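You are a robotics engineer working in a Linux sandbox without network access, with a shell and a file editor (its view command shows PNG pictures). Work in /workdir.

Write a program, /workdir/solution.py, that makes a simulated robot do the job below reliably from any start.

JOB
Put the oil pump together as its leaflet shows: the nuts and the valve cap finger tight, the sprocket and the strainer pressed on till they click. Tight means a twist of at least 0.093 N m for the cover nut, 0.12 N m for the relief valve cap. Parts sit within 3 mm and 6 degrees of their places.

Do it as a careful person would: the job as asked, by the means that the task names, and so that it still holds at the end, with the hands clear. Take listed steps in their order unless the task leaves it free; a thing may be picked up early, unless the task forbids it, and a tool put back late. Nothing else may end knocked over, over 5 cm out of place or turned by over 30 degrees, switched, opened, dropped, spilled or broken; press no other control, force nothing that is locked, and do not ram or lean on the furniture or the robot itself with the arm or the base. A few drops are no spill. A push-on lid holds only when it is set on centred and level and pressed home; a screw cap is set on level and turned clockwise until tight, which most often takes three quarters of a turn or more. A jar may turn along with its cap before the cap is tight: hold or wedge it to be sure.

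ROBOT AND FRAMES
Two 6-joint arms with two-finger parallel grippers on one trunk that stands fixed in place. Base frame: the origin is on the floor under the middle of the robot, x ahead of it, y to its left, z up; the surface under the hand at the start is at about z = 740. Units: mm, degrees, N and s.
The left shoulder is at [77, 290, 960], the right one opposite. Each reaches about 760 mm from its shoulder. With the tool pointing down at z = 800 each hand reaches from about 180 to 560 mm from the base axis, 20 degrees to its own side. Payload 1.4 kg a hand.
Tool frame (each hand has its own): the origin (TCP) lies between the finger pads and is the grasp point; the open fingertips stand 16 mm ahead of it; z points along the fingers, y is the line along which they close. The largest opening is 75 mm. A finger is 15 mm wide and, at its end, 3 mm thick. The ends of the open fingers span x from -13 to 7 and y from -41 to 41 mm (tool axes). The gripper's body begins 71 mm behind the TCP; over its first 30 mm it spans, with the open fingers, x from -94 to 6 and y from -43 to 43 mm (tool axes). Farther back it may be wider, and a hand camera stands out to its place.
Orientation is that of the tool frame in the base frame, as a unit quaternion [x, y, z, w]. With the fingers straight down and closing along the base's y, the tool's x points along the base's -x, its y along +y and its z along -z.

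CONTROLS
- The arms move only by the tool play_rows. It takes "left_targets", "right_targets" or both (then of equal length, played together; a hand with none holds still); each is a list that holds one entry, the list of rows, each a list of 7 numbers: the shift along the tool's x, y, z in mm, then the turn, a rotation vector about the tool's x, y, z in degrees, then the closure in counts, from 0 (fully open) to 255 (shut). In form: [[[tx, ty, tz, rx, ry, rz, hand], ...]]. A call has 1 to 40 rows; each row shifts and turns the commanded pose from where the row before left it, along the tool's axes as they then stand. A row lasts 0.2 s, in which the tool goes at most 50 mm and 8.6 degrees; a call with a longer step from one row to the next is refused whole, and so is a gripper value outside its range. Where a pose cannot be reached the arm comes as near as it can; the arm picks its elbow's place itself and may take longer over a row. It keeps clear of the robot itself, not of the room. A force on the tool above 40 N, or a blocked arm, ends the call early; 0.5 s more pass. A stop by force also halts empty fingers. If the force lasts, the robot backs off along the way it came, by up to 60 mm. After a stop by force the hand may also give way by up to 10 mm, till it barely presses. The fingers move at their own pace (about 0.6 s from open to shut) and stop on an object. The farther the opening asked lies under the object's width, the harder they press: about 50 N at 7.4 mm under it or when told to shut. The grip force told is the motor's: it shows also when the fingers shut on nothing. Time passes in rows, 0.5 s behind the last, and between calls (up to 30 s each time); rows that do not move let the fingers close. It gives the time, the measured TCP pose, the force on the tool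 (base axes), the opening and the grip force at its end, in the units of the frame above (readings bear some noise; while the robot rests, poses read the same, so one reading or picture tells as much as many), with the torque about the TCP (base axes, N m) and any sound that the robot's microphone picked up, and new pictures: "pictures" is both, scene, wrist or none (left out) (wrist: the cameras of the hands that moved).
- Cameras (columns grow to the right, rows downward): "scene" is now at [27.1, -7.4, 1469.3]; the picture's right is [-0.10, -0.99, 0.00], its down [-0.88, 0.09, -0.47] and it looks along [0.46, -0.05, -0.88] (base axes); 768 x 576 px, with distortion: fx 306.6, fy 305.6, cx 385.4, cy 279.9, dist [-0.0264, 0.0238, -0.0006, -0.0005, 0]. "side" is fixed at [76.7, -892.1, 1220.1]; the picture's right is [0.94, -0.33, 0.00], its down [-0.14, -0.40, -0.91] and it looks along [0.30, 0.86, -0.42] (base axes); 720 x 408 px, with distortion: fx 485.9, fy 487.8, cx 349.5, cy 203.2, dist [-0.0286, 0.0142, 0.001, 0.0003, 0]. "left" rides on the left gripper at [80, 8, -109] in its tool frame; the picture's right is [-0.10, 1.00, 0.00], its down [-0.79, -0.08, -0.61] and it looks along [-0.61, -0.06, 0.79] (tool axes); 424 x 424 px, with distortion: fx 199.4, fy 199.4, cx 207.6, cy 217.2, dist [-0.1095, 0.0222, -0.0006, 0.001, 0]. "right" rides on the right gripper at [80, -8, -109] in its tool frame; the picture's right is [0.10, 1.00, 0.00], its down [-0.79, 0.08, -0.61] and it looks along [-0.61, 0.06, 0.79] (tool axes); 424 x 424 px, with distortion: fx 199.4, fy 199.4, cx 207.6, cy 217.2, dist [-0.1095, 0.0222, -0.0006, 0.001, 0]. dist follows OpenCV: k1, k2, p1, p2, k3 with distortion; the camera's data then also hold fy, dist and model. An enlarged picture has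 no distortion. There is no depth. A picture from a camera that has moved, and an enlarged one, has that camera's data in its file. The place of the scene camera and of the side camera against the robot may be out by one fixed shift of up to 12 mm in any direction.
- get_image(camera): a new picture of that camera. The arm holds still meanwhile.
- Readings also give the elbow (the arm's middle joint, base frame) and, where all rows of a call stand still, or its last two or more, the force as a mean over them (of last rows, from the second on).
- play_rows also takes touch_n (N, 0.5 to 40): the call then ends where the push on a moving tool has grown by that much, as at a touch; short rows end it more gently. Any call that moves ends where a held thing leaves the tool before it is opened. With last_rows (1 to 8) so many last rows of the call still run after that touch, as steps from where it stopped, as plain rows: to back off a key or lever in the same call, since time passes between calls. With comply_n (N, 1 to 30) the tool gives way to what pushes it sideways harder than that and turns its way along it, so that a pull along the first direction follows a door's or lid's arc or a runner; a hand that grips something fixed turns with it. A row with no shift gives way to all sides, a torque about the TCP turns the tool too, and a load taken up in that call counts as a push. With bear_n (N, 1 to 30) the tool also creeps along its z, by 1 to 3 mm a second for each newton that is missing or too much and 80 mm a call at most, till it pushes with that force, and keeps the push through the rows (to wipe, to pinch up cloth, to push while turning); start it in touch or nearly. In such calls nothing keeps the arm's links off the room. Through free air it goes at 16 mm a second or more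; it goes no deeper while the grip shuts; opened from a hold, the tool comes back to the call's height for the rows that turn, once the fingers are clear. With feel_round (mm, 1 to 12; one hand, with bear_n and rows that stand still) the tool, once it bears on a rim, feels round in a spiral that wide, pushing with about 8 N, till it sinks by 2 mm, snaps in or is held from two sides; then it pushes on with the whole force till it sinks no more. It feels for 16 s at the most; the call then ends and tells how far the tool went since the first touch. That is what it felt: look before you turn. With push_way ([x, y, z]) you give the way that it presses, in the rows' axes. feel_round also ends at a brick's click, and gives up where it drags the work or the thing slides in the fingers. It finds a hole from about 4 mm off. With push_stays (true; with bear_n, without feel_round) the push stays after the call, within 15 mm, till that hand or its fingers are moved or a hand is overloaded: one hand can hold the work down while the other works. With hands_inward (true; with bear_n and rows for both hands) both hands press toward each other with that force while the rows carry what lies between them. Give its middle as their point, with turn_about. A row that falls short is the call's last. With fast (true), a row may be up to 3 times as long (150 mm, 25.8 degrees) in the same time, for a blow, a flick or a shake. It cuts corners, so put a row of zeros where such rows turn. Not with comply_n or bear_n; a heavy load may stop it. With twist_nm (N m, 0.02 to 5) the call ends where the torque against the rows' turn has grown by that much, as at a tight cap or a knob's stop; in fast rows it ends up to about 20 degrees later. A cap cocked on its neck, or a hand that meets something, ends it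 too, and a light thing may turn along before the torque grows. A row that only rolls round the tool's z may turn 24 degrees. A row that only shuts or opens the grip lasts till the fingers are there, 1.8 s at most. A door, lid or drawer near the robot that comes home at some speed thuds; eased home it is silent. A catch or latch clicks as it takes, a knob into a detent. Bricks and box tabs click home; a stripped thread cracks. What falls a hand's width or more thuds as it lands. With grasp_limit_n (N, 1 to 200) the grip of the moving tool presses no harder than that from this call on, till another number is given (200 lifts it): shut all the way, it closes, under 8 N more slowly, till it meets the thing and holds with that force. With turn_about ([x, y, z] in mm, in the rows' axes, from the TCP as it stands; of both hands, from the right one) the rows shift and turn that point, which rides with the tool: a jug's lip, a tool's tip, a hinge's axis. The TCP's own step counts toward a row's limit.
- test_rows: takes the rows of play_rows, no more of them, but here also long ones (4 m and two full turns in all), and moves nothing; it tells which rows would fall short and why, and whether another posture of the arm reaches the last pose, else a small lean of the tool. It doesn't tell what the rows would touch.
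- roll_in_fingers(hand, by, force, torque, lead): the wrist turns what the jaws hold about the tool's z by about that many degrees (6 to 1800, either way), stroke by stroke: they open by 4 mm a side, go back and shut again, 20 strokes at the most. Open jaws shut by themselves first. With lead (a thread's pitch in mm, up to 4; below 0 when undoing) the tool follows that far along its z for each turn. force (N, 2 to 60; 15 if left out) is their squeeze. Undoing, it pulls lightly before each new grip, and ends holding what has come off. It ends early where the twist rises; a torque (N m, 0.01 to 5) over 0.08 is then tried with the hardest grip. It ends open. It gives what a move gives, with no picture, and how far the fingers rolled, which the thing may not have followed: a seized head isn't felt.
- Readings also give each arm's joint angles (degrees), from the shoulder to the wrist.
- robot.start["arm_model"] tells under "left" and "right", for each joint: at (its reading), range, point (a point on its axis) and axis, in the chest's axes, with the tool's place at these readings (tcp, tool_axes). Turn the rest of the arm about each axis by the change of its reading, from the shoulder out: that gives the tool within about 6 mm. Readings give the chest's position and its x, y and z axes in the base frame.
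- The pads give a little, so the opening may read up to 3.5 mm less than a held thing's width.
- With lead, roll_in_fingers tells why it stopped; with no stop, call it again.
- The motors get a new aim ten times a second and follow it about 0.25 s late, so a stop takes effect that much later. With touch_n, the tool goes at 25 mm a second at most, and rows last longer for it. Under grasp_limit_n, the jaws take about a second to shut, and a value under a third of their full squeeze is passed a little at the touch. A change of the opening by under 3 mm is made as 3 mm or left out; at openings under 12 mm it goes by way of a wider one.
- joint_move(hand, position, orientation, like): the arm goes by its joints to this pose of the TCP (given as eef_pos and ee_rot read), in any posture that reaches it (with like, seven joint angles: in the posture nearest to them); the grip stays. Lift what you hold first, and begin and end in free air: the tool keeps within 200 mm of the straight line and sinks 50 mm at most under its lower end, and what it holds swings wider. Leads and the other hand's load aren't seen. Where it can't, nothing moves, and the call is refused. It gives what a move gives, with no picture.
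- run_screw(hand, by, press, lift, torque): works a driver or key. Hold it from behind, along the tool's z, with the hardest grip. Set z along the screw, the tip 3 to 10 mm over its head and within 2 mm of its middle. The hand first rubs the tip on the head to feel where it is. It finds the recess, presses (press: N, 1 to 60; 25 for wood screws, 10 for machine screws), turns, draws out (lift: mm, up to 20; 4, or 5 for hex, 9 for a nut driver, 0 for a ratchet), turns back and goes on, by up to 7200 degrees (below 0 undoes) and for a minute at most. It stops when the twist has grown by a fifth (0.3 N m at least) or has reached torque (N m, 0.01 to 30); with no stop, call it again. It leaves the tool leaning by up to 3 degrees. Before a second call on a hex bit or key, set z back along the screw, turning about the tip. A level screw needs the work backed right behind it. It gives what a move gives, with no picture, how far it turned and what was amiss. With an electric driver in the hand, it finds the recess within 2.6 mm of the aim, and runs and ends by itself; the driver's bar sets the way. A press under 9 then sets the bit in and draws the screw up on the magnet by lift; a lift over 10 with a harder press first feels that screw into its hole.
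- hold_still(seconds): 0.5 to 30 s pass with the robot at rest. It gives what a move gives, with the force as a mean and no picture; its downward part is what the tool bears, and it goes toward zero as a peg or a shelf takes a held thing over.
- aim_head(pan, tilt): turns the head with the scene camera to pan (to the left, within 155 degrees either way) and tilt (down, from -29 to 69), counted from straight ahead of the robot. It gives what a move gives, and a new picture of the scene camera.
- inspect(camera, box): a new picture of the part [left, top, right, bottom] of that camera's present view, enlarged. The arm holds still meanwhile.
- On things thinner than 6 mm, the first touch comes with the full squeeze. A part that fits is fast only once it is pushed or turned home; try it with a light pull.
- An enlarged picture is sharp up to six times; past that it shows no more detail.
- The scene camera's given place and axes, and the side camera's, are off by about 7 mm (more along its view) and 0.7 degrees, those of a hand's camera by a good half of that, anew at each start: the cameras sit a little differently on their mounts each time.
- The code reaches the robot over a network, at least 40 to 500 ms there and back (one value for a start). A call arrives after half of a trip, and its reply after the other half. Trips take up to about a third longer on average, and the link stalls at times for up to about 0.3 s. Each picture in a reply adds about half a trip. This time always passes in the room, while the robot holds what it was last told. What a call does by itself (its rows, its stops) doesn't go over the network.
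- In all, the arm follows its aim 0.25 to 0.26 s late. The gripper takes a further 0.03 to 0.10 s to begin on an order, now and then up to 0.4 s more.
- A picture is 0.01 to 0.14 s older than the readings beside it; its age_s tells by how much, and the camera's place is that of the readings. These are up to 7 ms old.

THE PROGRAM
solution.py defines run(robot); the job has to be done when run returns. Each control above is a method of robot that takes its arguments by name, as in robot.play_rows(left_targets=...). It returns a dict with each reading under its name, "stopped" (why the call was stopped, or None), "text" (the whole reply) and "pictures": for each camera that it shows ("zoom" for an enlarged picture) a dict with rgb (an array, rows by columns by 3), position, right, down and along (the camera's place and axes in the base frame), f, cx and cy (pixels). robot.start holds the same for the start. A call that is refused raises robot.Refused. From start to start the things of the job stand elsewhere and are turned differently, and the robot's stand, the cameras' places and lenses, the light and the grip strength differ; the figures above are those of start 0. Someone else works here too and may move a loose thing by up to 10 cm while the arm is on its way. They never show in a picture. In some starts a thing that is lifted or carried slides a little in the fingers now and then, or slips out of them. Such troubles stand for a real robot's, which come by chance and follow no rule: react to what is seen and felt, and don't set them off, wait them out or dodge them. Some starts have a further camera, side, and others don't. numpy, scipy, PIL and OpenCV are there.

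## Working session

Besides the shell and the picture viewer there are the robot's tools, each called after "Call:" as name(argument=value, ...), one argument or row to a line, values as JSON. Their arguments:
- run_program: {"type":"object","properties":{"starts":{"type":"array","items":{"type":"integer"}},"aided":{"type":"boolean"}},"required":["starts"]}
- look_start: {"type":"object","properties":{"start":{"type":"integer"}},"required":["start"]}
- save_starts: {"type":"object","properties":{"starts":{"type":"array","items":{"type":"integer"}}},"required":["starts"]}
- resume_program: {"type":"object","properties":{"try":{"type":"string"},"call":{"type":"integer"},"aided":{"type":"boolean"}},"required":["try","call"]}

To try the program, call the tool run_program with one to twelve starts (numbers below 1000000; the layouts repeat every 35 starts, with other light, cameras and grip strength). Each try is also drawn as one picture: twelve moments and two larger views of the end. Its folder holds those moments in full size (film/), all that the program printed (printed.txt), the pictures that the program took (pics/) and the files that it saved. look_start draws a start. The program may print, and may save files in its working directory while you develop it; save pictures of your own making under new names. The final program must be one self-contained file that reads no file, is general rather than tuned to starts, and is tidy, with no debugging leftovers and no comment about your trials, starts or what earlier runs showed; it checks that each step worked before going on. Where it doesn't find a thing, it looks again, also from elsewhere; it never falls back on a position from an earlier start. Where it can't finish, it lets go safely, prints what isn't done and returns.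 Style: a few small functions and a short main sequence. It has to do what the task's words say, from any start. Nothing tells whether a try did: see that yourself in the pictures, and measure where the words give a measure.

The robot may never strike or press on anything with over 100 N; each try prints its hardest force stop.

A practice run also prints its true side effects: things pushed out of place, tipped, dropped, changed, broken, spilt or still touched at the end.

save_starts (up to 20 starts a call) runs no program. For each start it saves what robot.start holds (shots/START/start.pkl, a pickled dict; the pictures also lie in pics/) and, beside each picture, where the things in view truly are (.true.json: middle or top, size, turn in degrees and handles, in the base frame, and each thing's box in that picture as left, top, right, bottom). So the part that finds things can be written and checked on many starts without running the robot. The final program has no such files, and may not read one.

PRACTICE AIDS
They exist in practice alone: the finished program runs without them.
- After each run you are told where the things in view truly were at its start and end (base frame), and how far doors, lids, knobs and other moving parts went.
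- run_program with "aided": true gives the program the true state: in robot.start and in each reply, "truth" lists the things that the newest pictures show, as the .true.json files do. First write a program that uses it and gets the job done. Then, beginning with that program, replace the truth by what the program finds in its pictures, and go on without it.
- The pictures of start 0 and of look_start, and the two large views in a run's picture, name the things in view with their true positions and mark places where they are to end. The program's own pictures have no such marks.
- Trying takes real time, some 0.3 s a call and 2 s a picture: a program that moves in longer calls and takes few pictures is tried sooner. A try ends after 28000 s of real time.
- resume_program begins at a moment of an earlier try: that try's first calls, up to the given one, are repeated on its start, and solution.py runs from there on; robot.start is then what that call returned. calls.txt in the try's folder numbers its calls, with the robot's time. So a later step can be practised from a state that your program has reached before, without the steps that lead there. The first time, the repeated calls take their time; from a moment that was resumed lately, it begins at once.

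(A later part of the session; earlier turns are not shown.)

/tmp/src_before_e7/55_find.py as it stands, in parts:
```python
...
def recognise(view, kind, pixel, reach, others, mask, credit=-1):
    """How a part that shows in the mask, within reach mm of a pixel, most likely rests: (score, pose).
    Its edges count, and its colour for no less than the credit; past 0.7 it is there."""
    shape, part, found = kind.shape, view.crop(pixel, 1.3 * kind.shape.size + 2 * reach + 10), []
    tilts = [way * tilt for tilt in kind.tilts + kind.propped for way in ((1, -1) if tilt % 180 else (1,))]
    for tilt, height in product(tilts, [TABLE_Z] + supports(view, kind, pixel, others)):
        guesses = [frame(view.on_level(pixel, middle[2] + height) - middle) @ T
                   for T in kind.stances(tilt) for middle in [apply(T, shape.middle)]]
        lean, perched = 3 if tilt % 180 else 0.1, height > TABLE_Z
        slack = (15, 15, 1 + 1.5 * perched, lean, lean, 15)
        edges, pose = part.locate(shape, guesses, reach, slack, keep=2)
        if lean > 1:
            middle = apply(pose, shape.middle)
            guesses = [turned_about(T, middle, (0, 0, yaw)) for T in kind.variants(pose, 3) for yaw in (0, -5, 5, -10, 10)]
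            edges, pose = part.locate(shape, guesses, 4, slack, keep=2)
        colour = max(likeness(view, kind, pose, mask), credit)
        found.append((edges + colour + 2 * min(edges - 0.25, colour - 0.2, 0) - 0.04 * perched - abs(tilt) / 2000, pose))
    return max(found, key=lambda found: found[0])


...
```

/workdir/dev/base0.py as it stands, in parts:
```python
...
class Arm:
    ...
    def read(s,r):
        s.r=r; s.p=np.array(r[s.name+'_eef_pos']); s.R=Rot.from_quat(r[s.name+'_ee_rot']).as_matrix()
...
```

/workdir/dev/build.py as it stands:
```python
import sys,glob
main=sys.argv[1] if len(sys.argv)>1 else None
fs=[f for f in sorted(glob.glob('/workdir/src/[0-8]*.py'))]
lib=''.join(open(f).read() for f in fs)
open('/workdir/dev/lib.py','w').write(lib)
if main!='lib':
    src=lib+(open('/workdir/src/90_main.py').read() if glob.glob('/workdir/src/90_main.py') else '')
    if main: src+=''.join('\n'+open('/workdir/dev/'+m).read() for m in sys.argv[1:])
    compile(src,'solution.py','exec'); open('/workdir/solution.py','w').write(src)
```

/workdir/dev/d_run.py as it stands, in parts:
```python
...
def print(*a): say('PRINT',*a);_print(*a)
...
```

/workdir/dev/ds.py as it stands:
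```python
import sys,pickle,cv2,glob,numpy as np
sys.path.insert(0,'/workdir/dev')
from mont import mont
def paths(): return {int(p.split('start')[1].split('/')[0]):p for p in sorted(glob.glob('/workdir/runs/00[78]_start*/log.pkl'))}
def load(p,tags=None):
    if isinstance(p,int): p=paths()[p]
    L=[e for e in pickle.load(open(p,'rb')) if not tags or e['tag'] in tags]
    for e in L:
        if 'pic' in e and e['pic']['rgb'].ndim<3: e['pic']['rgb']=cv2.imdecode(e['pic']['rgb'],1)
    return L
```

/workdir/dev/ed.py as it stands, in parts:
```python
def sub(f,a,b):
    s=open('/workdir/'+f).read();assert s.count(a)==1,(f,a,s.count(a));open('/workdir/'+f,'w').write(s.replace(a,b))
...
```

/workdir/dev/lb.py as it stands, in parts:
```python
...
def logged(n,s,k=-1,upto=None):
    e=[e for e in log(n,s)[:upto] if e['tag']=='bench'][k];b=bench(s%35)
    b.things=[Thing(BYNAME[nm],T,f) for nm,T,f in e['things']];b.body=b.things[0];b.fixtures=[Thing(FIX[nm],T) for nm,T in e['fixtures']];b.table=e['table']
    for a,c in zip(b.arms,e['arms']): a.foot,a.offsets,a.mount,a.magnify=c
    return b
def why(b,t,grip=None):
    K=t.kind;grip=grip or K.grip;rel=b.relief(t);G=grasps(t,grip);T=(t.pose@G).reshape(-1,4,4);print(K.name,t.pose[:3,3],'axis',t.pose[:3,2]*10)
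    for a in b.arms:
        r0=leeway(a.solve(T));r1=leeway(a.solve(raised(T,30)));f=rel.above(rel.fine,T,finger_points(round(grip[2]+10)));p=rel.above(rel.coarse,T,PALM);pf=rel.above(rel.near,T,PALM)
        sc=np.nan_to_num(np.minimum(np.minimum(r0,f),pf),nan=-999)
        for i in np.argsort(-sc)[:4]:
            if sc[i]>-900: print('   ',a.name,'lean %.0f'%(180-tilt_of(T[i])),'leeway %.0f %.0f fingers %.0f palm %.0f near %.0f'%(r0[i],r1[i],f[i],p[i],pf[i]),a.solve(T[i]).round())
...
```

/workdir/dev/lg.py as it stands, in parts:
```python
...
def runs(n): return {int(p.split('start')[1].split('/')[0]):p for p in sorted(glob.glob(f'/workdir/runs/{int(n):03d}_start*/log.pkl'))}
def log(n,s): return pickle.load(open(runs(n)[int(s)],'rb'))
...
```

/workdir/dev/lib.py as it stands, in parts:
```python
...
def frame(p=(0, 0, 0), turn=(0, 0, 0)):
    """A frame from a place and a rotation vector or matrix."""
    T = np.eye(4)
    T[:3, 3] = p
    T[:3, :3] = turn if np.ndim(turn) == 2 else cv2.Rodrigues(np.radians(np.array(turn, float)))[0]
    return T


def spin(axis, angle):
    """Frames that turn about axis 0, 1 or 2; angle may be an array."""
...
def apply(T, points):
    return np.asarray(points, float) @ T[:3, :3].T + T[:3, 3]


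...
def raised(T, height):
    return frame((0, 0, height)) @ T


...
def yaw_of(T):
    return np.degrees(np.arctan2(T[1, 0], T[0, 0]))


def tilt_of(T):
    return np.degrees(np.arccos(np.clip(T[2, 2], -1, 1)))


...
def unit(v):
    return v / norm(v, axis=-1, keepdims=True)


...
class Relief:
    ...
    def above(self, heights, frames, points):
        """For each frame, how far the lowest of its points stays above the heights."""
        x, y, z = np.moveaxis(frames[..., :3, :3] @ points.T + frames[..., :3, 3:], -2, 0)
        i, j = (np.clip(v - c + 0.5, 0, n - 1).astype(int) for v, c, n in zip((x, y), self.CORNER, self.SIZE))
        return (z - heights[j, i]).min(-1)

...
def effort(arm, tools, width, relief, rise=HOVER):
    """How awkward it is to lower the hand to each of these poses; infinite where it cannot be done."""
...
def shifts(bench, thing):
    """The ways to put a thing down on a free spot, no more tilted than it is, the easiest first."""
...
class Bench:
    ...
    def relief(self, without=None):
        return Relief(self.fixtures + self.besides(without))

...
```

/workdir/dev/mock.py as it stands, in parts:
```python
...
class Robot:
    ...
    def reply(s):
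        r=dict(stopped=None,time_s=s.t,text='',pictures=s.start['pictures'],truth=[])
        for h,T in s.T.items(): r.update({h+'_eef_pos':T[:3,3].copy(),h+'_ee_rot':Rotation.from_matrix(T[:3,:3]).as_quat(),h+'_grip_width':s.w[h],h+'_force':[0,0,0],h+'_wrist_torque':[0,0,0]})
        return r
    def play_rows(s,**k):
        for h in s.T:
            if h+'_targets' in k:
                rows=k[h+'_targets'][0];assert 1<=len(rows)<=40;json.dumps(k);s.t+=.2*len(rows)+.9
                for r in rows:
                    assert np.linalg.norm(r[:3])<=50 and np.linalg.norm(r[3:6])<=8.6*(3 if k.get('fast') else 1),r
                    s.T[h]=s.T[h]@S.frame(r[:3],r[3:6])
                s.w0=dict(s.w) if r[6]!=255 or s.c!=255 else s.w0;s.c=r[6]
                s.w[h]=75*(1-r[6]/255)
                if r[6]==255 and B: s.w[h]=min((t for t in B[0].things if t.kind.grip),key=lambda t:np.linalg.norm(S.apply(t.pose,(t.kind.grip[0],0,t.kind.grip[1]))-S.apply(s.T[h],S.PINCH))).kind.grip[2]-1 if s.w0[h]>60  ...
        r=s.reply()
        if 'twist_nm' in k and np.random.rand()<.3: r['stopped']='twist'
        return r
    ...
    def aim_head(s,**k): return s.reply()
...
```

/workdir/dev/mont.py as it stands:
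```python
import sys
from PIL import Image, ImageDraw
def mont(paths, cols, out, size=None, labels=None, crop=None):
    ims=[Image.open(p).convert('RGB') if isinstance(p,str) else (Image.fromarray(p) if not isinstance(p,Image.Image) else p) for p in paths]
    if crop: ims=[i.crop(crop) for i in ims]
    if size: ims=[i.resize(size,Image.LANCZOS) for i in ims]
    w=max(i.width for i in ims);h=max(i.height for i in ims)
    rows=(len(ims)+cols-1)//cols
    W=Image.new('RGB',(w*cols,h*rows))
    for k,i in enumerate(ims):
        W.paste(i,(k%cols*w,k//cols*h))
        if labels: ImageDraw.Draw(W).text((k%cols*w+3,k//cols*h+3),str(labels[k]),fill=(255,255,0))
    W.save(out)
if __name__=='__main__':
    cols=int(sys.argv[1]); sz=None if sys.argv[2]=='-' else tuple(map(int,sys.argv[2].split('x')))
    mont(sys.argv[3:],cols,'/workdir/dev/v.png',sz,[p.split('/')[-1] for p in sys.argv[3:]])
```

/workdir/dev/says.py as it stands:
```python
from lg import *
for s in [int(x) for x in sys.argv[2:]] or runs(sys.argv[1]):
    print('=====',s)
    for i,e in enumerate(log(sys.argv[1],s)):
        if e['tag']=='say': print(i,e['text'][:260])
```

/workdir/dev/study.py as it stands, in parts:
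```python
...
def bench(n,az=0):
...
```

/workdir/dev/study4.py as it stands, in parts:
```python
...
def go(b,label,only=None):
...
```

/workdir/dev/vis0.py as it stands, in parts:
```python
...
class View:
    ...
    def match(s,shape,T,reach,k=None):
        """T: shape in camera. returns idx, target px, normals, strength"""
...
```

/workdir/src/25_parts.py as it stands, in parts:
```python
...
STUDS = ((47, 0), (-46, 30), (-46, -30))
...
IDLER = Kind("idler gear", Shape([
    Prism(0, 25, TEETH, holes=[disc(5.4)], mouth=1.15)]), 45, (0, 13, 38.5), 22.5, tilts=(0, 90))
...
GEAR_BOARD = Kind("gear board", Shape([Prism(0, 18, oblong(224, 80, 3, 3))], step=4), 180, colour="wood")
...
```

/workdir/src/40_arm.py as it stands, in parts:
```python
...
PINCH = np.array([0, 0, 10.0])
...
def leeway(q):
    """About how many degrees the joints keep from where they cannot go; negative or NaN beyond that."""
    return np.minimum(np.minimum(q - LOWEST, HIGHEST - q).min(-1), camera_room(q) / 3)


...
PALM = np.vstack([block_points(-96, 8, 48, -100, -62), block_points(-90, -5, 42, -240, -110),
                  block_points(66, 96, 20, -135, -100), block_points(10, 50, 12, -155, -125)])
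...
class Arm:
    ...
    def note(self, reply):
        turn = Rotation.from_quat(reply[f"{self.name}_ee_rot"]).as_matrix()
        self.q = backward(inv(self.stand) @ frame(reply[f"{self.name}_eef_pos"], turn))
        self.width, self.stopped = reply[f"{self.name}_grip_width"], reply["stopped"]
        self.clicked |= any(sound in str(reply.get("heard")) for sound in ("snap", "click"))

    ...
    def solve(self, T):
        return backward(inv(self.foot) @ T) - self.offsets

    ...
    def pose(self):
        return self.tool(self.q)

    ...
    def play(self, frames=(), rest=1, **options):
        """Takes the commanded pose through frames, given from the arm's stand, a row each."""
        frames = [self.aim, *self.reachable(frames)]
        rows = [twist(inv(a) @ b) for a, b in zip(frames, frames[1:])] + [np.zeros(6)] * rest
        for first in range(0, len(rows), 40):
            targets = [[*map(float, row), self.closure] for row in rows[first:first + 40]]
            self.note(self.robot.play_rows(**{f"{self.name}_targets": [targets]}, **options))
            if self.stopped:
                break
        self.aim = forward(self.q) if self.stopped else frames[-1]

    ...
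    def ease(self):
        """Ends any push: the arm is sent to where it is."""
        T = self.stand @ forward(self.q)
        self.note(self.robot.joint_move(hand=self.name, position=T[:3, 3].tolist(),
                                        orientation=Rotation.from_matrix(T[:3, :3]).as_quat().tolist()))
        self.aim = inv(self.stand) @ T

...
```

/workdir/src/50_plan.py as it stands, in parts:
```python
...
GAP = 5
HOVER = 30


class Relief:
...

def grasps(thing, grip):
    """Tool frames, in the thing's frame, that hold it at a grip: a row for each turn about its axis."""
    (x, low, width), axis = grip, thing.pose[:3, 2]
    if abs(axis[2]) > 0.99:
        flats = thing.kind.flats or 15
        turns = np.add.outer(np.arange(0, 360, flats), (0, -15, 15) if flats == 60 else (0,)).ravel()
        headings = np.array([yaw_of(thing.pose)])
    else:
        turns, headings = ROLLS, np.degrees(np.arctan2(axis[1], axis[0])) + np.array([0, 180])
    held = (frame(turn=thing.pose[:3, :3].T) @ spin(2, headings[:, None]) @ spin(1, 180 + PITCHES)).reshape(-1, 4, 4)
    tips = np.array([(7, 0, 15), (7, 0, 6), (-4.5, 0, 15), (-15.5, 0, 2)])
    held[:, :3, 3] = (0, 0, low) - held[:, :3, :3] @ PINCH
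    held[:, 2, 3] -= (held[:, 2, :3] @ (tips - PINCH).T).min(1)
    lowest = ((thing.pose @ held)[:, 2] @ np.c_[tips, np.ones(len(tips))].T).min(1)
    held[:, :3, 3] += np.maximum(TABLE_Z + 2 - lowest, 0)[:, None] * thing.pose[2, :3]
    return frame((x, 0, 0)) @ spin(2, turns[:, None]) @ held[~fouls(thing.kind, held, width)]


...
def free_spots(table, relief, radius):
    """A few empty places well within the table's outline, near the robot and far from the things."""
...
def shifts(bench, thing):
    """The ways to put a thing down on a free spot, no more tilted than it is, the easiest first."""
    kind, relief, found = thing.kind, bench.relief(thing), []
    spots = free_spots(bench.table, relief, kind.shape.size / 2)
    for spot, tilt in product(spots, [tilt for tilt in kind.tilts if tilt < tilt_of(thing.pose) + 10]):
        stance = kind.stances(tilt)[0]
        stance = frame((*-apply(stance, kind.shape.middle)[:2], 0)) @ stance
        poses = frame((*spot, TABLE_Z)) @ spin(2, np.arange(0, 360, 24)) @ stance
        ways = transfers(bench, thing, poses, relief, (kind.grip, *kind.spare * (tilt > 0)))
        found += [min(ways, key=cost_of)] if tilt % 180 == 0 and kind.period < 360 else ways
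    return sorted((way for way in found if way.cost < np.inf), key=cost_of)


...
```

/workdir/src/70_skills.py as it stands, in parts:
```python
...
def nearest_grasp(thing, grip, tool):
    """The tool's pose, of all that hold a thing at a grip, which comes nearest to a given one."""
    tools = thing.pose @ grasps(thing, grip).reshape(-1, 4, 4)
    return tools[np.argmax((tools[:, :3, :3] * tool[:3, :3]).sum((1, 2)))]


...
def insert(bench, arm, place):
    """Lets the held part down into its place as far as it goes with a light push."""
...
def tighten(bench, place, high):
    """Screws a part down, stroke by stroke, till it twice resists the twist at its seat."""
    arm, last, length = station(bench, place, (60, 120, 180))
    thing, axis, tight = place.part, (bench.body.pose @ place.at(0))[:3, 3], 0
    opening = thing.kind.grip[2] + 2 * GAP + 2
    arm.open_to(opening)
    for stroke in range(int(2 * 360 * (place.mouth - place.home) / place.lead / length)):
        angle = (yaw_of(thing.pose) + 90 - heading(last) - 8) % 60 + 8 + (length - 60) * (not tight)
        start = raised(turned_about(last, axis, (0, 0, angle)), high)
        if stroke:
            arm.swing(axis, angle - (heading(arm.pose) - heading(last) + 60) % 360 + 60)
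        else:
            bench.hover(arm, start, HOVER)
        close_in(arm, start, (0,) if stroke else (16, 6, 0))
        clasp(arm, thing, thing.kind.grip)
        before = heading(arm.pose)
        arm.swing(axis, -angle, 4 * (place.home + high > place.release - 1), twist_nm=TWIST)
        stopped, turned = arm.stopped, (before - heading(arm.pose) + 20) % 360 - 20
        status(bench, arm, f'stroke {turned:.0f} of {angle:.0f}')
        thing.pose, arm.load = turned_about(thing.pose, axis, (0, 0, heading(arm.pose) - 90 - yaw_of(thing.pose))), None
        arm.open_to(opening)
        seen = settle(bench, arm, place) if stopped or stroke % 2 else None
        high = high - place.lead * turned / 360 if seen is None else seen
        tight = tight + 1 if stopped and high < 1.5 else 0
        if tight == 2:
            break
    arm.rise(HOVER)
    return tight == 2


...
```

```bash
cd /workdir/dev; export OPENBLAS_NUM_THREADS=1; python3 - <<'E'
from lg import *
import re,collections
L=log(21,61)
print(L[731]['text'])
print(log(21,64)[362]['text'][-700:])
C=collections.defaultdict(list)
for n in (19,20,21,22):
  for s in runs(n):
    for i,e in enumerate(log(n,s)):
      if e['tag']=='move' and e.get('text'):
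        for l in e['text'].split('\n'):
          if not re.match(r'(time_s|(left|right)_(eef|ee_|force|mean|wrist|grip|grasp|joint|elbow)|chest|head|stop|heard)',l): C[re.sub(r'[-\d.]+','#',l)[:220]].append((n,s,i))
for k,v in sorted(C.items(),key=lambda kv:-len(kv[1]))[:20]: print(len(v),k,v[:6])
E
```

```text
time_s: 1616.6
left_eef_pos: [162.4, 390.5, 1021.5]
left_ee_rot: [-0.344, 0.938, 0.011, 0.03]
left_force: [0.1, -0.2, 0.0]
left_wrist_torque: [0.02, 0.01, 0.02]
left_grip_width: 75.0
left_grasp_force: 0.1
left_joint angles: [-41.3, -22.1, 0.0, 112.2, 86.3, 89.9, -1.0]
left_elbow: [0.0, 248.0, 1204.8]
right_eef_pos: [206.5, -133.6, 872.3]
right_ee_rot: [-0.566, 0.799, -0.123, -0.165]
right_force: [0.8, 0.3, 0.1]
right_wrist_torque: [0.01, 0.02, -0.01]
right_grip_width: 74.8
right_grasp_force: 0.1
right_joint angles: [56.1, 25.1, 0.0, 108.1, 69.7, 96.3, -13.3]
right_elbow: [134.2, -190.0, 1199.0]
right hand out of reach, approached as far as the arm can: row 25 (row 25: the arm would meet the robot's body; short by 29.0 mm and 2.0 degrees)
right joints allow a turn about the tool's z of: [140.0, -110.0]
chest position: [-0.0, 0.0, 960.0]
chest axes: [[1.0, 0.0, 0.0], [0.0, 1.0, 0.0], [0.0, 0.0, 1.0]]
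head pan, tilt: [-0.1, 60.0]
1.7, 0.0, 111.9, 85.7, 90.1, 0.4]
left_elbow: [0.8, 250.1, 1204.9]
right_eef_pos: [466.2, 44.2, 891.0]
right_ee_rot: [0.394, 0.894, -0.025, 0.212]
right_force: [3.2, 2.1, -0.6]
right_wrist_torque: [0.24, -0.25, -0.01]
right_grip_width: 32.9
right_grasp_force: 0.0
right_joint angles: [43.1, 62.4, 0.0, 29.7, 80.5, 113.6, 89.1]
right_elbow: [246.0, -126.0, 1082.0]
right hand out of reach, approached as far as the arm can: row 2 (row 2: joint 4 at its end (1 is at the shoulder); short by 8.0 mm and 2.0 degrees)
right joints allow a turn about the tool's z of: [20.0, 0.0]
chest position: [-0.0, 0.1, 959.9]
chest axes: [[1.0, 0.0, 0.0], [0.0, 1.0, 0.0], [0.0, 0.0, 1.0]]
head pan, tilt: [0.0, 60.0]
14804 right joints allow a turn about the tool's z of: [#, #] [(19, 101, 3), (19, 101, 5), (19, 101, 8), (19, 101, 31), (19, 101, 32), (19, 101, 35)]
12394 left joints allow a turn about the tool's z of: [#, #] [(19, 101, 2), (19, 101, 4), (19, 101, 7), (19, 101, 11), (19, 101, 12), (19, 101, 15)]
6 right hand out of reach, approached as far as the arm can: row # (row #: joint # at its end (# is at the shoulder); short by # mm and # degrees) [(21, 61, 741), (21, 64, 362), (22, 64, 680), (22, 64, 682), (22, 64, 684), (22, 64, 687)]
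4 left hand out of reach, approached as far as the arm can: row # (row #: the arm would meet the robot's body; short by # mm and # degrees) [(20, 101, 867), (20, 101, 869), (20, 101, 871), (20, 101, 873)]
1 right hand out of reach, approached as far as the arm can: row # (row #: the arm would meet the robot's body; short by # mm and # degrees) [(21, 61, 731)]
```

```bash
cd /workdir/dev; export OPENBLAS_NUM_THREADS=1; cat > /tmp/e8.py <<'E'
import sys; sys.path.insert(0,'/workdir/dev')
from ed import *
sub('src/40_arm.py','''            self.note(self.robot.play_rows(**{f"{self.name}_targets": [targets]}, **options))
            if self.stopped:
                break
''','''            reply = self.robot.play_rows(**{f"{self.name}_targets": [targets]}, **options)
            self.note(reply)
            if self.stopped:
                break
            if "out of reach" in reply["text"]:  # a row fell short, and the rest was left out
                return self.ease()
''')
sub('src/55_find.py','''        found.append((edges + colour + 2 * min(edges - 0.25, colour - 0.2, 0) - 0.04 * perched - abs(tilt) / 2000, pose))
''','''        unlikely = 0.04 * perched + abs(tilt) / 2000 + 0.16 * (tilt == 180)
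        found.append((edges + colour + 2 * min(edges - 0.25, colour - 0.2, 0) - unlikely, pose))
''')
sub('src/50_plan.py','def grasps(thing, grip):','def grasps(thing, grip, step=15):')
sub('src/50_plan.py','flats = thing.kind.flats or 15','flats = thing.kind.flats or step')
sub('src/70_skills.py','tools = thing.pose @ grasps(thing, grip).reshape(-1, 4, 4)','tools = thing.pose @ grasps(thing, grip, 3).reshape(-1, 4, 4)')
sub('src/70_skills.py','tight = tight + 1 if stopped and high < 1.5 else 0','tight = tight + 1 if "torque" in str(stopped) and high < 1.5 else 0')
E
python3 /tmp/e8.py; python3 - <<'E'
from lg import *
L=log(22,109)
o=[e for e in L if e['tag']=='overview'][-1]
for t in o['truth']: print({k:v for k,v in t.items() if k!='box'})
E
```

```text
{'name': 'oil pump body', 'centre': [525.0, -72.0, 776.0], 'size': [250.0, 120.0, 72.0], 'yaw': 3.0, 'tilt': 0, 'foot_top_z': [740.0, 812.0]}
{'name': 'drive gear', 'centre': [509.0, -73.0, 798.0], 'size': [40.0, 40.0, 83.0], 'yaw': 8.0, 'tilt': 0, 'foot_top_z': [756.0, 839.0]}
{'name': 'idler gear', 'centre': [541.0, -71.0, 779.0], 'size': [40.0, 40.0, 25.0], 'yaw': 65.0, 'tilt': 0, 'foot_top_z': [766.0, 791.0]}
{'name': 'pump cover', 'centre': [347.0, 121.0, 755.0], 'size': [116.0, 84.0, 30.0], 'yaw': 25.0, 'tilt': 0, 'foot_top_z': [740.0, 770.0]}
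{'name': 'relief plunger', 'centre': [401.0, 82.0, 751.0], 'size': [16.0, 16.0, 22.0], 'yaw': -10.0, 'tilt': 0, 'foot_top_z': [740.0, 762.0]}
{'name': 'relief spring', 'centre': [416.0, -216.0, 754.0], 'size': [14.0, 14.0, 28.0], 'yaw': 135.0, 'tilt': 0, 'foot_top_z': [740.0, 767.0]}
{'name': 'cover nut', 'centre': [291.0, 18.0, 746.0], 'size': [16.0, 16.0, 13.0], 'yaw': -96.0, 'tilt': 0, 'foot_top_z': [740.0, 753.0]}
{'name': 'cover nut', 'centre': [465.0, -305.0, 746.0], 'size': [16.0, 16.0, 13.0], 'yaw': 138.0, 'tilt': 0, 'foot_top_z': [740.0, 753.0]}
{'name': 'cover nut', 'centre': [277.0, -57.0, 746.0], 'size': [16.0, 16.0, 13.0], 'yaw': 62.0, 'tilt': 0, 'foot_top_z': [740.0, 753.0]}
{'name': 'drive sprocket', 'centre': [627.0, 159.0, 750.0], 'size': [52.0, 52.0, 20.0], 'yaw': -56.0, 'tilt': 0, 'foot_top_z': [740.0, 759.0]}
{'name': 'relief valve cap', 'centre': [425.0, -346.0, 749.0], 'size': [27.0, 27.0, 19.0], 'yaw': 95.0, 'tilt': 0, 'foot_top_z': [740.0, 759.0]}
{'name': 'pickup strainer', 'centre': [356.0, -219.0, 757.0], 'size': [48.0, 48.0, 68.0], 'yaw': -37.0, 'tilt': 74, 'foot_top_z': [718.0, 797.0]}
{'name': 'brake pad box right front ear', 'centre': [-74.0, -567.0, 741.0], 'handles': [[-53.0, -571.0, 741.0]], 'moves': 'turns', 'axis': [0.0, -1.0, 0.0], 'pivot': [-101.0, -566.0, 741.0], 'now': -0.0, 'shut_open': [90.0, 0.0]}
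{'name': 'brake pad box right side', 'centre': [-171.0, -567.0, 741.0], 'moves': 'turns', 'axis': [1.0, 0.0, 0.0], 'pivot': [-171.0, -588.0, 741.0], 'now': 0.0, 'shut_open': [90.0, 0.0]}
{'name': 'brake pad box front wall', 'centre': [-76.0, -680.0, 741.0], 'moves': 'turns', 'axis': [0.0, -1.0, 0.0], 'pivot': [-97.0, -680.0, 741.0], 'now': -0.0, 'shut_open': [90.0, 0.0]}
```

```bash
cd /workdir/dev; export OPENBLAS_NUM_THREADS=1; cat >> d_run.py <<'E'
_run0=_run
HOME={'drive gear':[(-16,0,798)],'idler gear':[(16,0,779)],'pump cover':[(0,0,807)],'relief plunger':[(94,0,767)],'relief spring':[(94,0,792)],'cover nut':[(*s,806) for s in STUDS],'drive sprocket':[(-16,0,833)],'relief valve cap':[(94,0,816)],'pickup strainer':[(-92,0,806)]}
def _run(robot):
    _run0(robot)
    tr=robot.aim_head(pan=0,tilt=60).get('truth') or []
    for b in [t for t in tr if t['name']=='oil pump body']:
        T=inv(frame((*b['centre'][:2],0),(0,0,b['yaw'])))
        rows=[(min(norm(apply(T,t['centre'])-h) for h in HOME[t['name']]),t['tilt'],t['name']) for t in tr if t['name'] in HOME]
        _print('END',len(rows),'parts, worst %.1f mm %s;'%max(rows)[::2],'tilts',[(n,t) for _,t,n in rows if t>1])
E
python3 build.py d_log.py d_run.py; cat lb.py; python3 says.py 21 51 | head -30 | cut -c1-200; ls /workdir/runs | grep -E "start(16|51|86|121)$"
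```

```text
"""bench from a log"""
from study4 import *
def logged(n,s,k=-1,upto=None):
    e=[e for e in log(n,s)[:upto] if e['tag']=='bench'][k];b=bench(s%35)
    b.things=[Thing(BYNAME[nm],T,f) for nm,T,f in e['things']];b.body=b.things[0];b.fixtures=[Thing(FIX[nm],T) for nm,T in e['fixtures']];b.table=e['table']
    for a,c in zip(b.arms,e['arms']): a.foot,a.offsets,a.mount,a.magnify=c
    return b
def why(b,t,grip=None):
    K=t.kind;grip=grip or K.grip;rel=b.relief(t);G=grasps(t,grip);T=(t.pose@G).reshape(-1,4,4);print(K.name,t.pose[:3,3],'axis',t.pose[:3,2]*10)
    for a in b.arms:
        r0=leeway(a.solve(T));r1=leeway(a.solve(raised(T,30)));f=rel.above(rel.fine,T,finger_points(round(grip[2]+10)));p=rel.above(rel.coarse,T,PALM);pf=rel.above(rel.near,T,PALM)
        sc=np.nan_to_num(np.minimum(np.minimum(r0,f),pf),nan=-999)
        for i in np.argsort(-sc)[:4]:
            if sc[i]>-900: print('   ',a.name,'lean %.0f'%(180-tilt_of(T[i])),'leeway %.0f %.0f fingers %.0f palm %.0f near %.0f'%(r0[i],r1[i],f[i],p[i],pf[i]),a.solve(T[i]).round())
if __name__=='__main__':
    b=logged(19,86,2)
    for t in b.things:
        if t.kind.grip and t.pose[0,3]>690: why(b,t)
===== 51
10 survey 11 parts ['strainer 75']
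29 left cal [0.3 1.4 1.  0.8 0.3 1.  0.6 1.5] foot [-29.2 -12.3   3.6] off [-0.   0.8 -0.7 -5.8  0.   1.4] mag 1.0061
49 right cal [0.8 0.6 1.  1.3 0.8 1.  0.6 0.6] foot [  3.5 -18.    2.9] off [-0.4  0.7  0.8 -0.4 -1.8  2.6] mag 0.9980
51 >> drive gear t 131.5
54   recognised drive gear 1.45 [523.4 -31.4 739.2] tilt 0 low 739.2
55   moved by [ 0.7  1.3 -0.5] True
57 plan drive gear right final=True grip 65 tilt 0>0 cost 3.3 lean 24>24 q [32. 54. 62. 39.  2. -0.] [19. 34. 93. 28.  2. -0.] 0.0s
82   fed [-0.5 -0.3  6.2] over 6: at [-14.6  -1.6  16.2] tilt 0.1 yaw 20 F [-2.0, -0.7, 6.4] Mz -0.01 w 11.2 lag 9.1  
88   seen 0.66 high 0.2 [-16.2   0.1  16.4   0.3   0.3  20.2]
89 >> idler gear t 177.5
93   recognised idler gear 0.86 [726.9  81.8 739.2] tilt 0 low 739.2
94   moved by [ 2.8 -0.6 -0.8] True
96 PRINT Attempt 1 at the idler gear: no way was found to bring the idler gear to its place.
107 survey 11 parts ['strainer 74']
108 >> idler gear t 215.2
111   recognised idler gear 0.83 [727.6  83.1 739.8] tilt 0 low 739.8
112   moved by [ 3.7  0.7 -0.3] True
114 PRINT Attempt 2 at the idler gear: no way was found to bring the idler gear to its place.
125 survey 11 parts ['strainer 75']
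126 >> idler gear t 262.6
129   recognised idler gear 0.84 [727.7  81.6 739.3] tilt 0 low 739.3
130   moved by [ 3.7 -0.8 -0.7] True
134   recognised idler gear 0.83 [728.1  83.8 739.6] tilt 0 low 739.6
135   moved by [0.4 2.2 0.3] True
137 PRINT Attempt 3 at the idler gear: no way was found to bring the idler gear to its place.
148 survey 11 parts ['strainer 75']
149 >> idler gear t 311.6
152   recognised idler gear 0.84 [725.8  84.1 739.2] tilt 0 low 739.2
153   moved by [ 1.8  1.7 -0.8] True
008_start16
015_start16
019_start86
021_start51
```

```bash
cd /workdir/dev; export OPENBLAS_NUM_THREADS=1; python3 - <<'E'
from lb import *
for n,s in ((21,51),(19,86)):
    b=logged(n,s,2)
    t=[t for t in b.things if t.kind is IDLER][0]
    print(n,s,[ (a.name,a.foot[:3,3],a.offsets) for a in b.arms])
    why(b,t)
    print([(o.kind.name,(o.middle-t.middle).round()) for o in b.things+b.fixtures if o is not t and norm(o.middle-t.middle)<260])
    P=t.pose.copy();a=b.arms[0];u=unit((a.foot[:3,3]-P[:3,3])*(1,1,0))
    for d in range(0,44,4):
        t.pose=frame(d*u)@P
        c=effort(a,t.pose@grasps(t,t.kind.grip),38.5,b.relief(t));c0=effort(a,t.pose@grasps(t,t.kind.grip),38.5,b.relief(t),5)
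        print(d,round(c.min(),1),round(c0.min(),1),end=' | ')
    print()
E
python3 - <<'E'
import json,glob
from lg import *
for n,s in ((21,51),(19,86),(15,16)):
    try:
        L=log(n,s);o=[e for e in L if e['tag']=='overview'][0]
        print(s,[(t['name'],t['centre']) for t in o['truth'] if t['name'] in('idler gear','oil pump body')],[e['text'] for e in L if e['tag']=='say' and ' cal ' in e['text']][:1],[e['body'][:3,3] for e in L if e['tag']=='bench'][0])
    except Exception as x: print(s,x)
E
```

```text
21 51 [('left', array([ 30.8, 287.7, 963.6]), array([-0. ,  0.8, -0.7, -5.8,  0. ,  1.4])), ('right', array([  63.5, -318. ,  962.9]), array([-0.4,  0.7,  0.8, -0.4, -1.8,  2.6]))]
idler gear [726.9  81.8 739.2] axis [-0.  0. 10.]
    left lean 43 leeway -66 -66 fingers -5 palm -12 near -12 [ -16.   84.   38.   21.    1. -180.]
[('gear board', array([-88., 116.,  -3.])), ('nut', array([ -87., -157.,   -5.])), ('leaflet', array([ 170., -106.,  121.]))]
0 inf inf | 4 inf inf | 8 inf inf | 12 inf inf | 16 inf inf | 20 inf inf | 24 inf inf | 28 17.0 17.0 | 32 13.6 13.6 | 36 11.6 11.6 | 40 10.4 10.4 | 
19 86 [('left', array([ 24.7, 301.5, 962.1]), array([ 0.2,  0.2, -1.1, -5.3,  0.3,  1.5])), ('right', array([  59. , -304.8,  961.6]), array([-0.2,  0.6,  0.4, -0. , -1.8,  3.1]))]
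idler gear [721.9  98.6 742.2] axis [-0.  0. 10.]
    left lean 43 leeway -67 -67 fingers -2 palm -9 near -9 [ -16.   83.   38.   21.    2. -181.]
[('gear board', array([-90., 114.,  -6.])), ('nut', array([ -87., -157.,   -8.])), ('leaflet', array([ 163., -101.,  118.]))]
0 inf inf | 4 inf inf | 8 inf inf | 12 inf inf | 16 inf inf | 20 inf inf | 24 inf inf | 28 15.3 14.9 | 32 11.8 11.5 | 36 9.7 9.6 | 40 8.5 8.4 | 
51 [('oil pump body', [514.0, -159.0, 776.0]), ('idler gear', [723.0, 96.0, 753.0])] ['left cal [0.3 1.4 1.  0.8 0.3 1.  0.6 1.5] foot [-29.2 -12.3   3.6] off [-0.   0.8 -0.7 -5.8  0.   1.4] mag 1.0061'] [ 515.5 -172.9  740. ]
86 [('oil pump body', [514.0, -159.0, 776.0]), ('idler gear', [723.0, 96.0, 753.0])] ['left cal [1.  0.6 1.1 1.2 2.  0.9 1.  1.9] foot [-35.3   1.5   2.1] off [ 0.2  0.2 -1.1 -5.3  0.3  1.5] mag 1.0058'] [ 510.4 -157.1  740. ]
16 list index out of range
```

Call:
look_start(
  start=51,
)

```text
time_s: 0.0
left_eef_pos: [298.7, 147.8, 997.0]
left_ee_rot: [0.001, 1.0, 0.005, -0.001]
left_force: [-0.6, 1.2, 0.1]
left_wrist_torque: [-0.01, -0.01, -0.02]
left_grip_width: 75.1
left_grasp_force: 0.1
left_joint angles: [28.5, 11.2, 0.0, 88.5, 80.8, 90.5, 28.4]
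left_elbow: [123.0, 266.1, 1219.0]
right_eef_pos: [255.4, -473.0, 970.5]
right_ee_rot: [0.001, 1.0, -0.007, 0.0]
right_force: [-0.7, -0.8, 0.4]
right_wrist_torque: [0.0, 0.0, 0.01]
right_grip_width: 75.1
right_grasp_force: 0.1
right_joint angles: [-35.5, 4.7, 0.0, 101.9, 73.0, 90.7, -35.4]
right_elbow: [93.9, -324.0, 1222.9]
chest position: [-0.0, -0.3, 959.8]
chest axes: [[1.0, -0.0002, 0.0], [0.0002, 1.0, 0.0], [0.0, 0.0, 1.0]]
head pan, tilt: [-9.1, 57.2]
pictures: runs/023_start51/pics/000_scene.png, runs/023_start51/pics/000_right.png, runs/023_start51/pics/000_left.png, runs/023_start51/pics/000_side.png
```

View /workdir/runs/023_start51/pics/000_side.png

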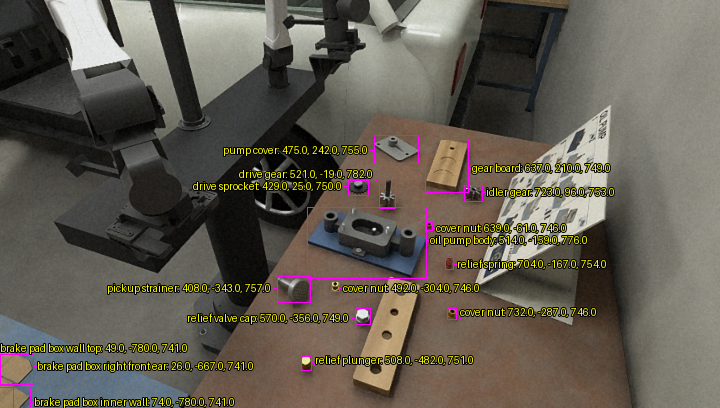

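```bash
cd /workdir/dev; export OPENBLAS_NUM_THREADS=1; python3 - <<'E'
from lb import *
for n,s in ((22,61),(22,131),(22,68),(22,138)): print(s,[e['text'].split('foot')[1] for e in log(n,s) if e['tag']=='say' and ' cal ' in e['text']])
for n,s in ((21,51),(19,86)):
    b=logged(n,s,2)
    t=[t for t in b.things if t.kind is IDLER][0];rel=b.relief(t);a=b.arms[0]
    print(s,'yaw',yaw_of(t.pose),[(o.kind.name,o.pose[:3,3],round(yaw_of(o.pose))) for o in b.things if o.kind is GEAR_BOARD])
    for x,z in ((16,18),(17,20),(18,22),(19,22)):
      for p in (31,37,40,43,46,49):
        T=t.pose@spin(2,np.arange(22.5,360,45))@frame((x,0,z))@spin(1,180+p)@frame(-PINCH)
        r=np.nan_to_num(np.minimum(leeway(a.solve(T)),leeway(a.solve(raised(T,30)))),nan=-999);k=r.argmax()
        if r[k]>-20: print(x,z,p,'leeway %.0f'%r[k],'palm %.0f near %.0f'%(rel.above(rel.coarse,T[k],PALM),rel.above(rel.near,T[k],PALM)),'cost %.1f'%effort(a,T,17,rel).min(),a.solve(T[k]).round())
E
```

```text
61 [' [25.7 -1.6 -0.4] off [1.1 1.3 0.2 2.5 2.1 0.3] mag 1.0096', ' [19.4 -4.1  1.3] off [ 0.6  0.5  1.  -0.8  1.1  0.4] mag 0.9894']
131 [' [12.   8.6 -0.7] off [ 0.5  1.1 -0.2  3.   1.8  0.4] mag 1.0075', ' [-1.7  6.5 -2.9] off [-0.   0.7 -0.2  0.4  1.   0. ] mag 0.9932']
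68 [' [-17.   -1.5   3.1] off [ 0.8  0.2  0.6 -5.3  1.1  1. ] mag 1.0040', ' [-2.1  0.7  3.9] off [ 0.3  0.2  1.  -3.3  0.4  0.4] mag 0.9968']
138 [' [-19.    6.9   3.8] off [ 0.7  0.1  0.6 -5.4  1.2  0.5] mag 0.9995', ' [-5.3  8.8  4.3] off [ 0.2  0.3  1.2 -3.4  0.4  0.8] mag 0.9962']
51 yaw 4.710141941192922 [('gear board', array([638.8, 197.4, 740. ]), 90)]
86 yaw 4.6609853632046985 [('gear board', array([631.6, 212.6, 740. ]), -90)]
```

```bash
cd /workdir/dev; export OPENBLAS_NUM_THREADS=1; python3 - <<'E'
from lb import *
for n,s in ((21,51),(19,86)):
    b=logged(n,s,2)
    t=[t for t in b.things if t.kind is IDLER][0];rel=b.relief(t);a=b.arms[0]
    print(s)
    for x,z in ((0,13),(0,21),(16,18),(17,21),(19,22)):
      for p in (-46,-52,-55,-58,-62):
        T=t.pose@spin(2,np.arange(22.5*(x>0),360,45 if x else 5))@frame((-x,0,z))@spin(1,180+p)@frame(-PINCH)
        r=np.nan_to_num(np.minimum(leeway(a.solve(T)),leeway(a.solve(raised(T,30)))),nan=-999);k=r.argmax()
        if r[k]>-20: print(x,z,p,'leeway %.0f'%r[k],'palm %.0f near %.0f'%(rel.above(rel.coarse,T[k],PALM),rel.above(rel.near,T[k],PALM)),'cost %.1f'%effort(a,T,17 if x else 38.5,rel).min(),a.solve(T[k]).round())
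    # plain grasp, shifted gear
    P=t.pose.copy();u=unit((a.foot[:3,3]-P[:3,3])*(1,1,0));t.pose=frame(28*u)@P;G=(t.pose@grasps(t,t.kind.grip)).reshape(-1,4,4);c=effort(a,G,38.5,rel);k=c.argmin();print('shifted',180-tilt_of(G[k]),a.solve(G[k]),rel.above(rel.near,G[k],PALM),apply(G[k],PINCH));t.pose=P
E
```

```text
51
0 13 -62 leeway 6 palm -39 near -26 cost inf [-17.  86.  34.   4.  -1.  -2.]
0 21 -62 leeway 7 palm -31 near -18 cost inf [-17.  84.  35.   4.  -1.  -2.]
16 18 -55 leeway 3 palm -4 near 2 cost inf [-16.  84.  31.  16.   1.  -1.]
16 18 -58 leeway 13 palm -11 near -6 cost inf [-16.  80.  41.   6.   1.  -1.]
16 18 -62 leeway 22 palm -21 near -16 cost inf [-16.  78.  50.  -4.   2.  -1.]
17 21 -55 leeway 5 palm 5 near 5 cost 30.5 [-16.  83.  33.  15.   1.  -1.]
17 21 -58 leeway 14 palm -3 near -3 cost inf [-16.  80.  42.   6.   1.  -1.]
17 21 -62 leeway 23 palm -18 near -13 cost inf [-16.  77.  51.  -4.   2.  -1.]
19 22 -55 leeway 7 palm 6 near 6 cost 25.9 [-16.  82.  35.  14.   1.  -1.]
19 22 -58 leeway 16 palm -2 near -2 cost inf [-16.  79.  44.   5.   1.  -1.]
19 22 -62 leeway 24 palm -12 near -12 cost inf [-16.  76.  52.  -5.   2.  -1.]
shifted 52.00975266691067 [-16.2  80.9  35.   18.    1.3  -0.7] 12.816868965490016 [700.   89.7 760.8]
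86
0 13 -62 leeway 7 palm -36 near -36 cost inf [-17.  85.  35.   4.  -1.  -3.]
0 21 -62 leeway 8 palm -28 near -28 cost inf [-17.  84.  36.   4.  -1.  -3.]
16 18 -55 leeway 4 palm -1 near 5 cost 44.3 [-16.  84.  32.  16.   2.  -1.]
16 18 -58 leeway 14 palm -8 near -3 cost inf [-16.  80.  42.   6.   2.  -1.]
16 18 -62 leeway 22 palm -18 near -13 cost inf [-16.  78.  50.  -4.   2.  -1.]
17 21 -55 leeway 5 palm 2 near 8 cost 35.2 [-16.  83.  33.  15.   2.  -1.]
17 21 -58 leeway 15 palm -5 near -0 cost inf [-16.  79.  43.   6.   2.  -1.]
17 21 -62 leeway 23 palm -15 near -10 cost inf [-16.  77.  51.  -4.   2.  -1.]
19 22 -55 leeway 8 palm 9 near 9 cost 21.4 [-16.  81.  36.  14.   2.  -1.]
19 22 -58 leeway 17 palm 1 near 1 cost inf [-16.  78.  45.   5.   2.  -1.]
19 22 -62 leeway 25 palm -14 near -9 cost inf [-16.  76.  53.  -5.   2.  -1.]
shifted 52.002864606989704 [-16.2  80.7  35.2  18.1   1.6  -1. ] 15.816339689572828 [695.  106.4 763.8]
```

```bash
cd /workdir/dev; export OPENBLAS_NUM_THREADS=1; cat > /tmp/e9.py <<'E'
import sys; sys.path.insert(0,'/workdir/dev')
from ed import *
sub('src/50_plan.py','''HOVER = 30
''','''HOVER = 30
TWO_TEETH = (0, 25, 17)  # a grip on the near rim of a standing idler gear, for one that is out of reach
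''')
sub('src/50_plan.py','''    if abs(axis[2]) > 0.99:
        flats''','''    if grip is TWO_TEETH:
        return spin(2, np.arange(22.5, 360, 45))[:, None] @ frame((-17, 0, low)) @ spin(1, (128, 125, 123)) @ frame(-PINCH)
    if abs(axis[2]) > 0.99:
        flats''')
sub('src/50_plan.py','''    spots = free_spots(bench.table, relief, kind.shape.size / 2)
''','''    spots = free_spots(bench.table, relief, kind.shape.size / 2)
    grips = [kind.grip, TWO_TEETH] if kind is IDLER and tilt_of(thing.pose) < 5 else [kind.grip]
''')
sub('src/50_plan.py','(kind.grip, *kind.spare * (tilt > 0)))','(*grips, *kind.spare * (tilt > 0)))')
E
python3 /tmp/e9.py; python3 build.py d_log.py d_run.py; cat study4.py | head -60; python3 - <<'E'
from lg import *
import collections
D=collections.defaultdict(list)
for n in range(18,23):
    for p in glob.glob(f'/workdir/runs/{n:03d}_start*/printed.txt'):
        s=int(p.split('start')[1].split('/')[0]);t=open(p).read();D[s%35].append(f"{n}/{s}{'+' if 'is assembled' in t else '-'}")
for k in range(35): print(k,*D[k],end=' | ')
E
```

```text
from study import *
FIX={k.name:k for k in (PLATFORM.kind,CAR,LEAFLET)};BYNAME={k.name:k for k in KINDS.values()}
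SEEN=pickle.load(open('/tmp/benches.pkl','rb'))
def seen(n):
    b=bench(n);b.things=[Thing(BYNAME[k],T) for k,T in SEEN[n][0]];b.body=b.things[0];b.fixtures=[Thing(FIX[k],T) for k,T in SEEN[n][1]];return b
def go(b,label,only=None):
    b.table=np.float32(box(min(t.pose[0,3] for t in b.things)-60,900,-800,450))
    out=[]
    for place in leaflet():
        t=next((t for t in b.things if t.kind is place.kind and not t.fitted),None)
        if t is None: out.append('-');continue
        r='.'
        if only is None or only(t):
            goals=np.array([b.body.pose@place.at(place.release,yaw) for yaw in np.arange(0,360,place.period or 10)])
            rise=max(place.clear,DECK_Z)+20-place.release;t0=time.time();rel=b.relief(t)
            r=''
            try:
                for k in range(5):
                    x,f=plan(b,t,goals,place.period>0,rise,(0,-40,-80) if place.lead else (0,));tool=x.thing.pose@x.grasp
                    if f: r+=f"{x.cost:.0f}";break
                    r+=f"<{x.thing.kind.name[:4]}{tilt_of(x.thing.pose):.0f}>{tilt_of(x.goal):.0f} g{x.grip[1]} r{np.degrees(np.arcsin(abs(tool[2,1]))):.0f} {x.cost:.0f}>";x.thing.pose=x.goal
            except Trouble:
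                c=min(effort(a,t.pose@grasps(t,t.kind.grip),t.kind.grip[2],rel).min() for a in b.arms);c0=min(effort(a,t.pose@grasps(t,t.kind.grip),t.kind.grip[2],Relief([])).min() for a in b.arms)
                r+=f"NO[{t.kind.name} take {c:.0f} free {c0:.0f} at {t.pose[:2,3].round()} tilt {tilt_of(t.pose):.0f}]"
            if time.time()-t0>8: r+=f"({time.time()-t0:.0f}s)"
        t.pose=b.body.pose@place.at(place.home);t.fitted=True;place.part=t
        if place.lead and only is None:
            try: r+=f"/{station(b,place,(60,120,180))[2]}"
            except Trouble: r+='/NO'
        out.append(r)
    print(label,b.body.pose[:2,3].round(),' '.join(out),flush=True)
if __name__=='__main__':
    for n in list(map(int,sys.argv[2:])) or range(35):
        if sys.argv[1]=='a': go(seen(n) if n in SEEN else bench(n),f"{n}{'s'*(n in SEEN)}")
        elif n not in SEEN:
            for az in (90,180,270): go(bench(n,az),f'{n}+{az}',lambda t:tilt_of(t.pose)>5)
0 18/35+ 22/105+ | 1 18/36- 22/106+ | 2 18/37- 19/72+ | 3 18/38- 22/108+ | 4 18/39- 22/109+ | 5 18/40- | 6 18/41- | 7 19/77+ | 8 18/43+ 19/78+ | 9 19/79- 20/79+ 22/114+ | 10 18/45- | 11 18/46- 19/81- 20/81+ 21/116+ | 12 18/47- 19/82+ | 13 19/83+ 22/118+ | 14 18/49- | 15 20/50+ | 16 19/86- 21/51- | 17 20/52+ | 18 20/53+ 22/123+ | 19 20/54+ | 20 20/55+ | 21 19/91+ | 22 20/57+ | 23 20/58+ | 24 21/59+ | 25 21/60+ | 26 20/61- 21/61+ 22/61+ 22/131+ | 27 19/97+ | 28 21/63+ | 29 21/64+ 22/64+ | 30 21/65+ | 31 19/101- 20/101+ | 32 21/67+ | 33 21/68- 22/138+ 22/68+ | 34 21/69+ | 
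```

```bash
cd /workdir/dev; export OPENBLAS_NUM_THREADS=1; python3 - <<'E'
from lb import *
for n,s in ((21,51),(19,86)):
    b=logged(n,s,0);go(b,str(s))
    b=logged(n,s,2);t=[t for t in b.things if t.kind is IDLER][0]
    for x in shifts(b,t)[:3]: print(x.arm.name,x.grip,round(x.cost,1),x.goal[:3,3],round(180-tilt_of(t.pose@x.grasp)),x.arm.solve(t.pose@x.grasp).round(),x.arm.solve(x.goal@x.grasp).round())
E
timeout 200 python3 -u mock.py 13 | tail -3
```

```text
51 [ 516. -173.] 3 <idle0>0 g25 r0 27>2 12 11/120 1/180 50/180 5 42 6/60 2 10
left (0, 25, 17) 39.9 [540. -10. 740.] 55 [-16.  82.  33.  15.   1.  -1.] [-32.  50. 101. -20.  -7.  -6.]
left (0, 25, 17) 40.0 [520.  80. 740.] 55 [-16.  82.  33.  15.   1.  -1.] [-30.  43. 114. -23. -24. -20.]
left (0, 25, 17) 40.0 [390. -60. 740.] 55 [-16.  82.  33.  15.   1.  -1.] [-35.  40. 121. -24.  30.  22.]
86 [ 510. -157.] 3 <idle0>0 g25 r0 26>2 10 3/120 11/180 47/180 5 52 6/60 2 9
left (0, 25, 17) 43.4 [530.   0. 740.] 55 [-16.  82.  33.  15.   2.  -1.] [-33.  50. 102. -21.  -7.  -7.]
left (0, 25, 17) 43.5 [510.  90. 740.] 55 [-16.  82.  33.  15.   2.  -1.] [-32.  43. 115. -23. -25. -21.]
left (0, 25, 17) 43.5 [390. -40. 740.] 55 [-16.  82.  33.  15.   2.  -1.] [-34.  40. 121. -23.  31.  23.]
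Attempt 3 at the nut: the nut is not home.
Attempt 4 at the nut: the nut is not home.
Attempt 5 at the nut: the nut is not home.
```

```bash
cd /workdir/dev; export OPENBLAS_NUM_THREADS=1; sed -i "s/r\['stopped'\]='twist'/r['stopped']='torque'/" mock.py; timeout 200 python3 -u mock.py 13 | tail -3
```

```text
The oil pump is assembled.
MB 308 cpu 104 calls 645 looks 207
start 13 time 1712 looks 207
```

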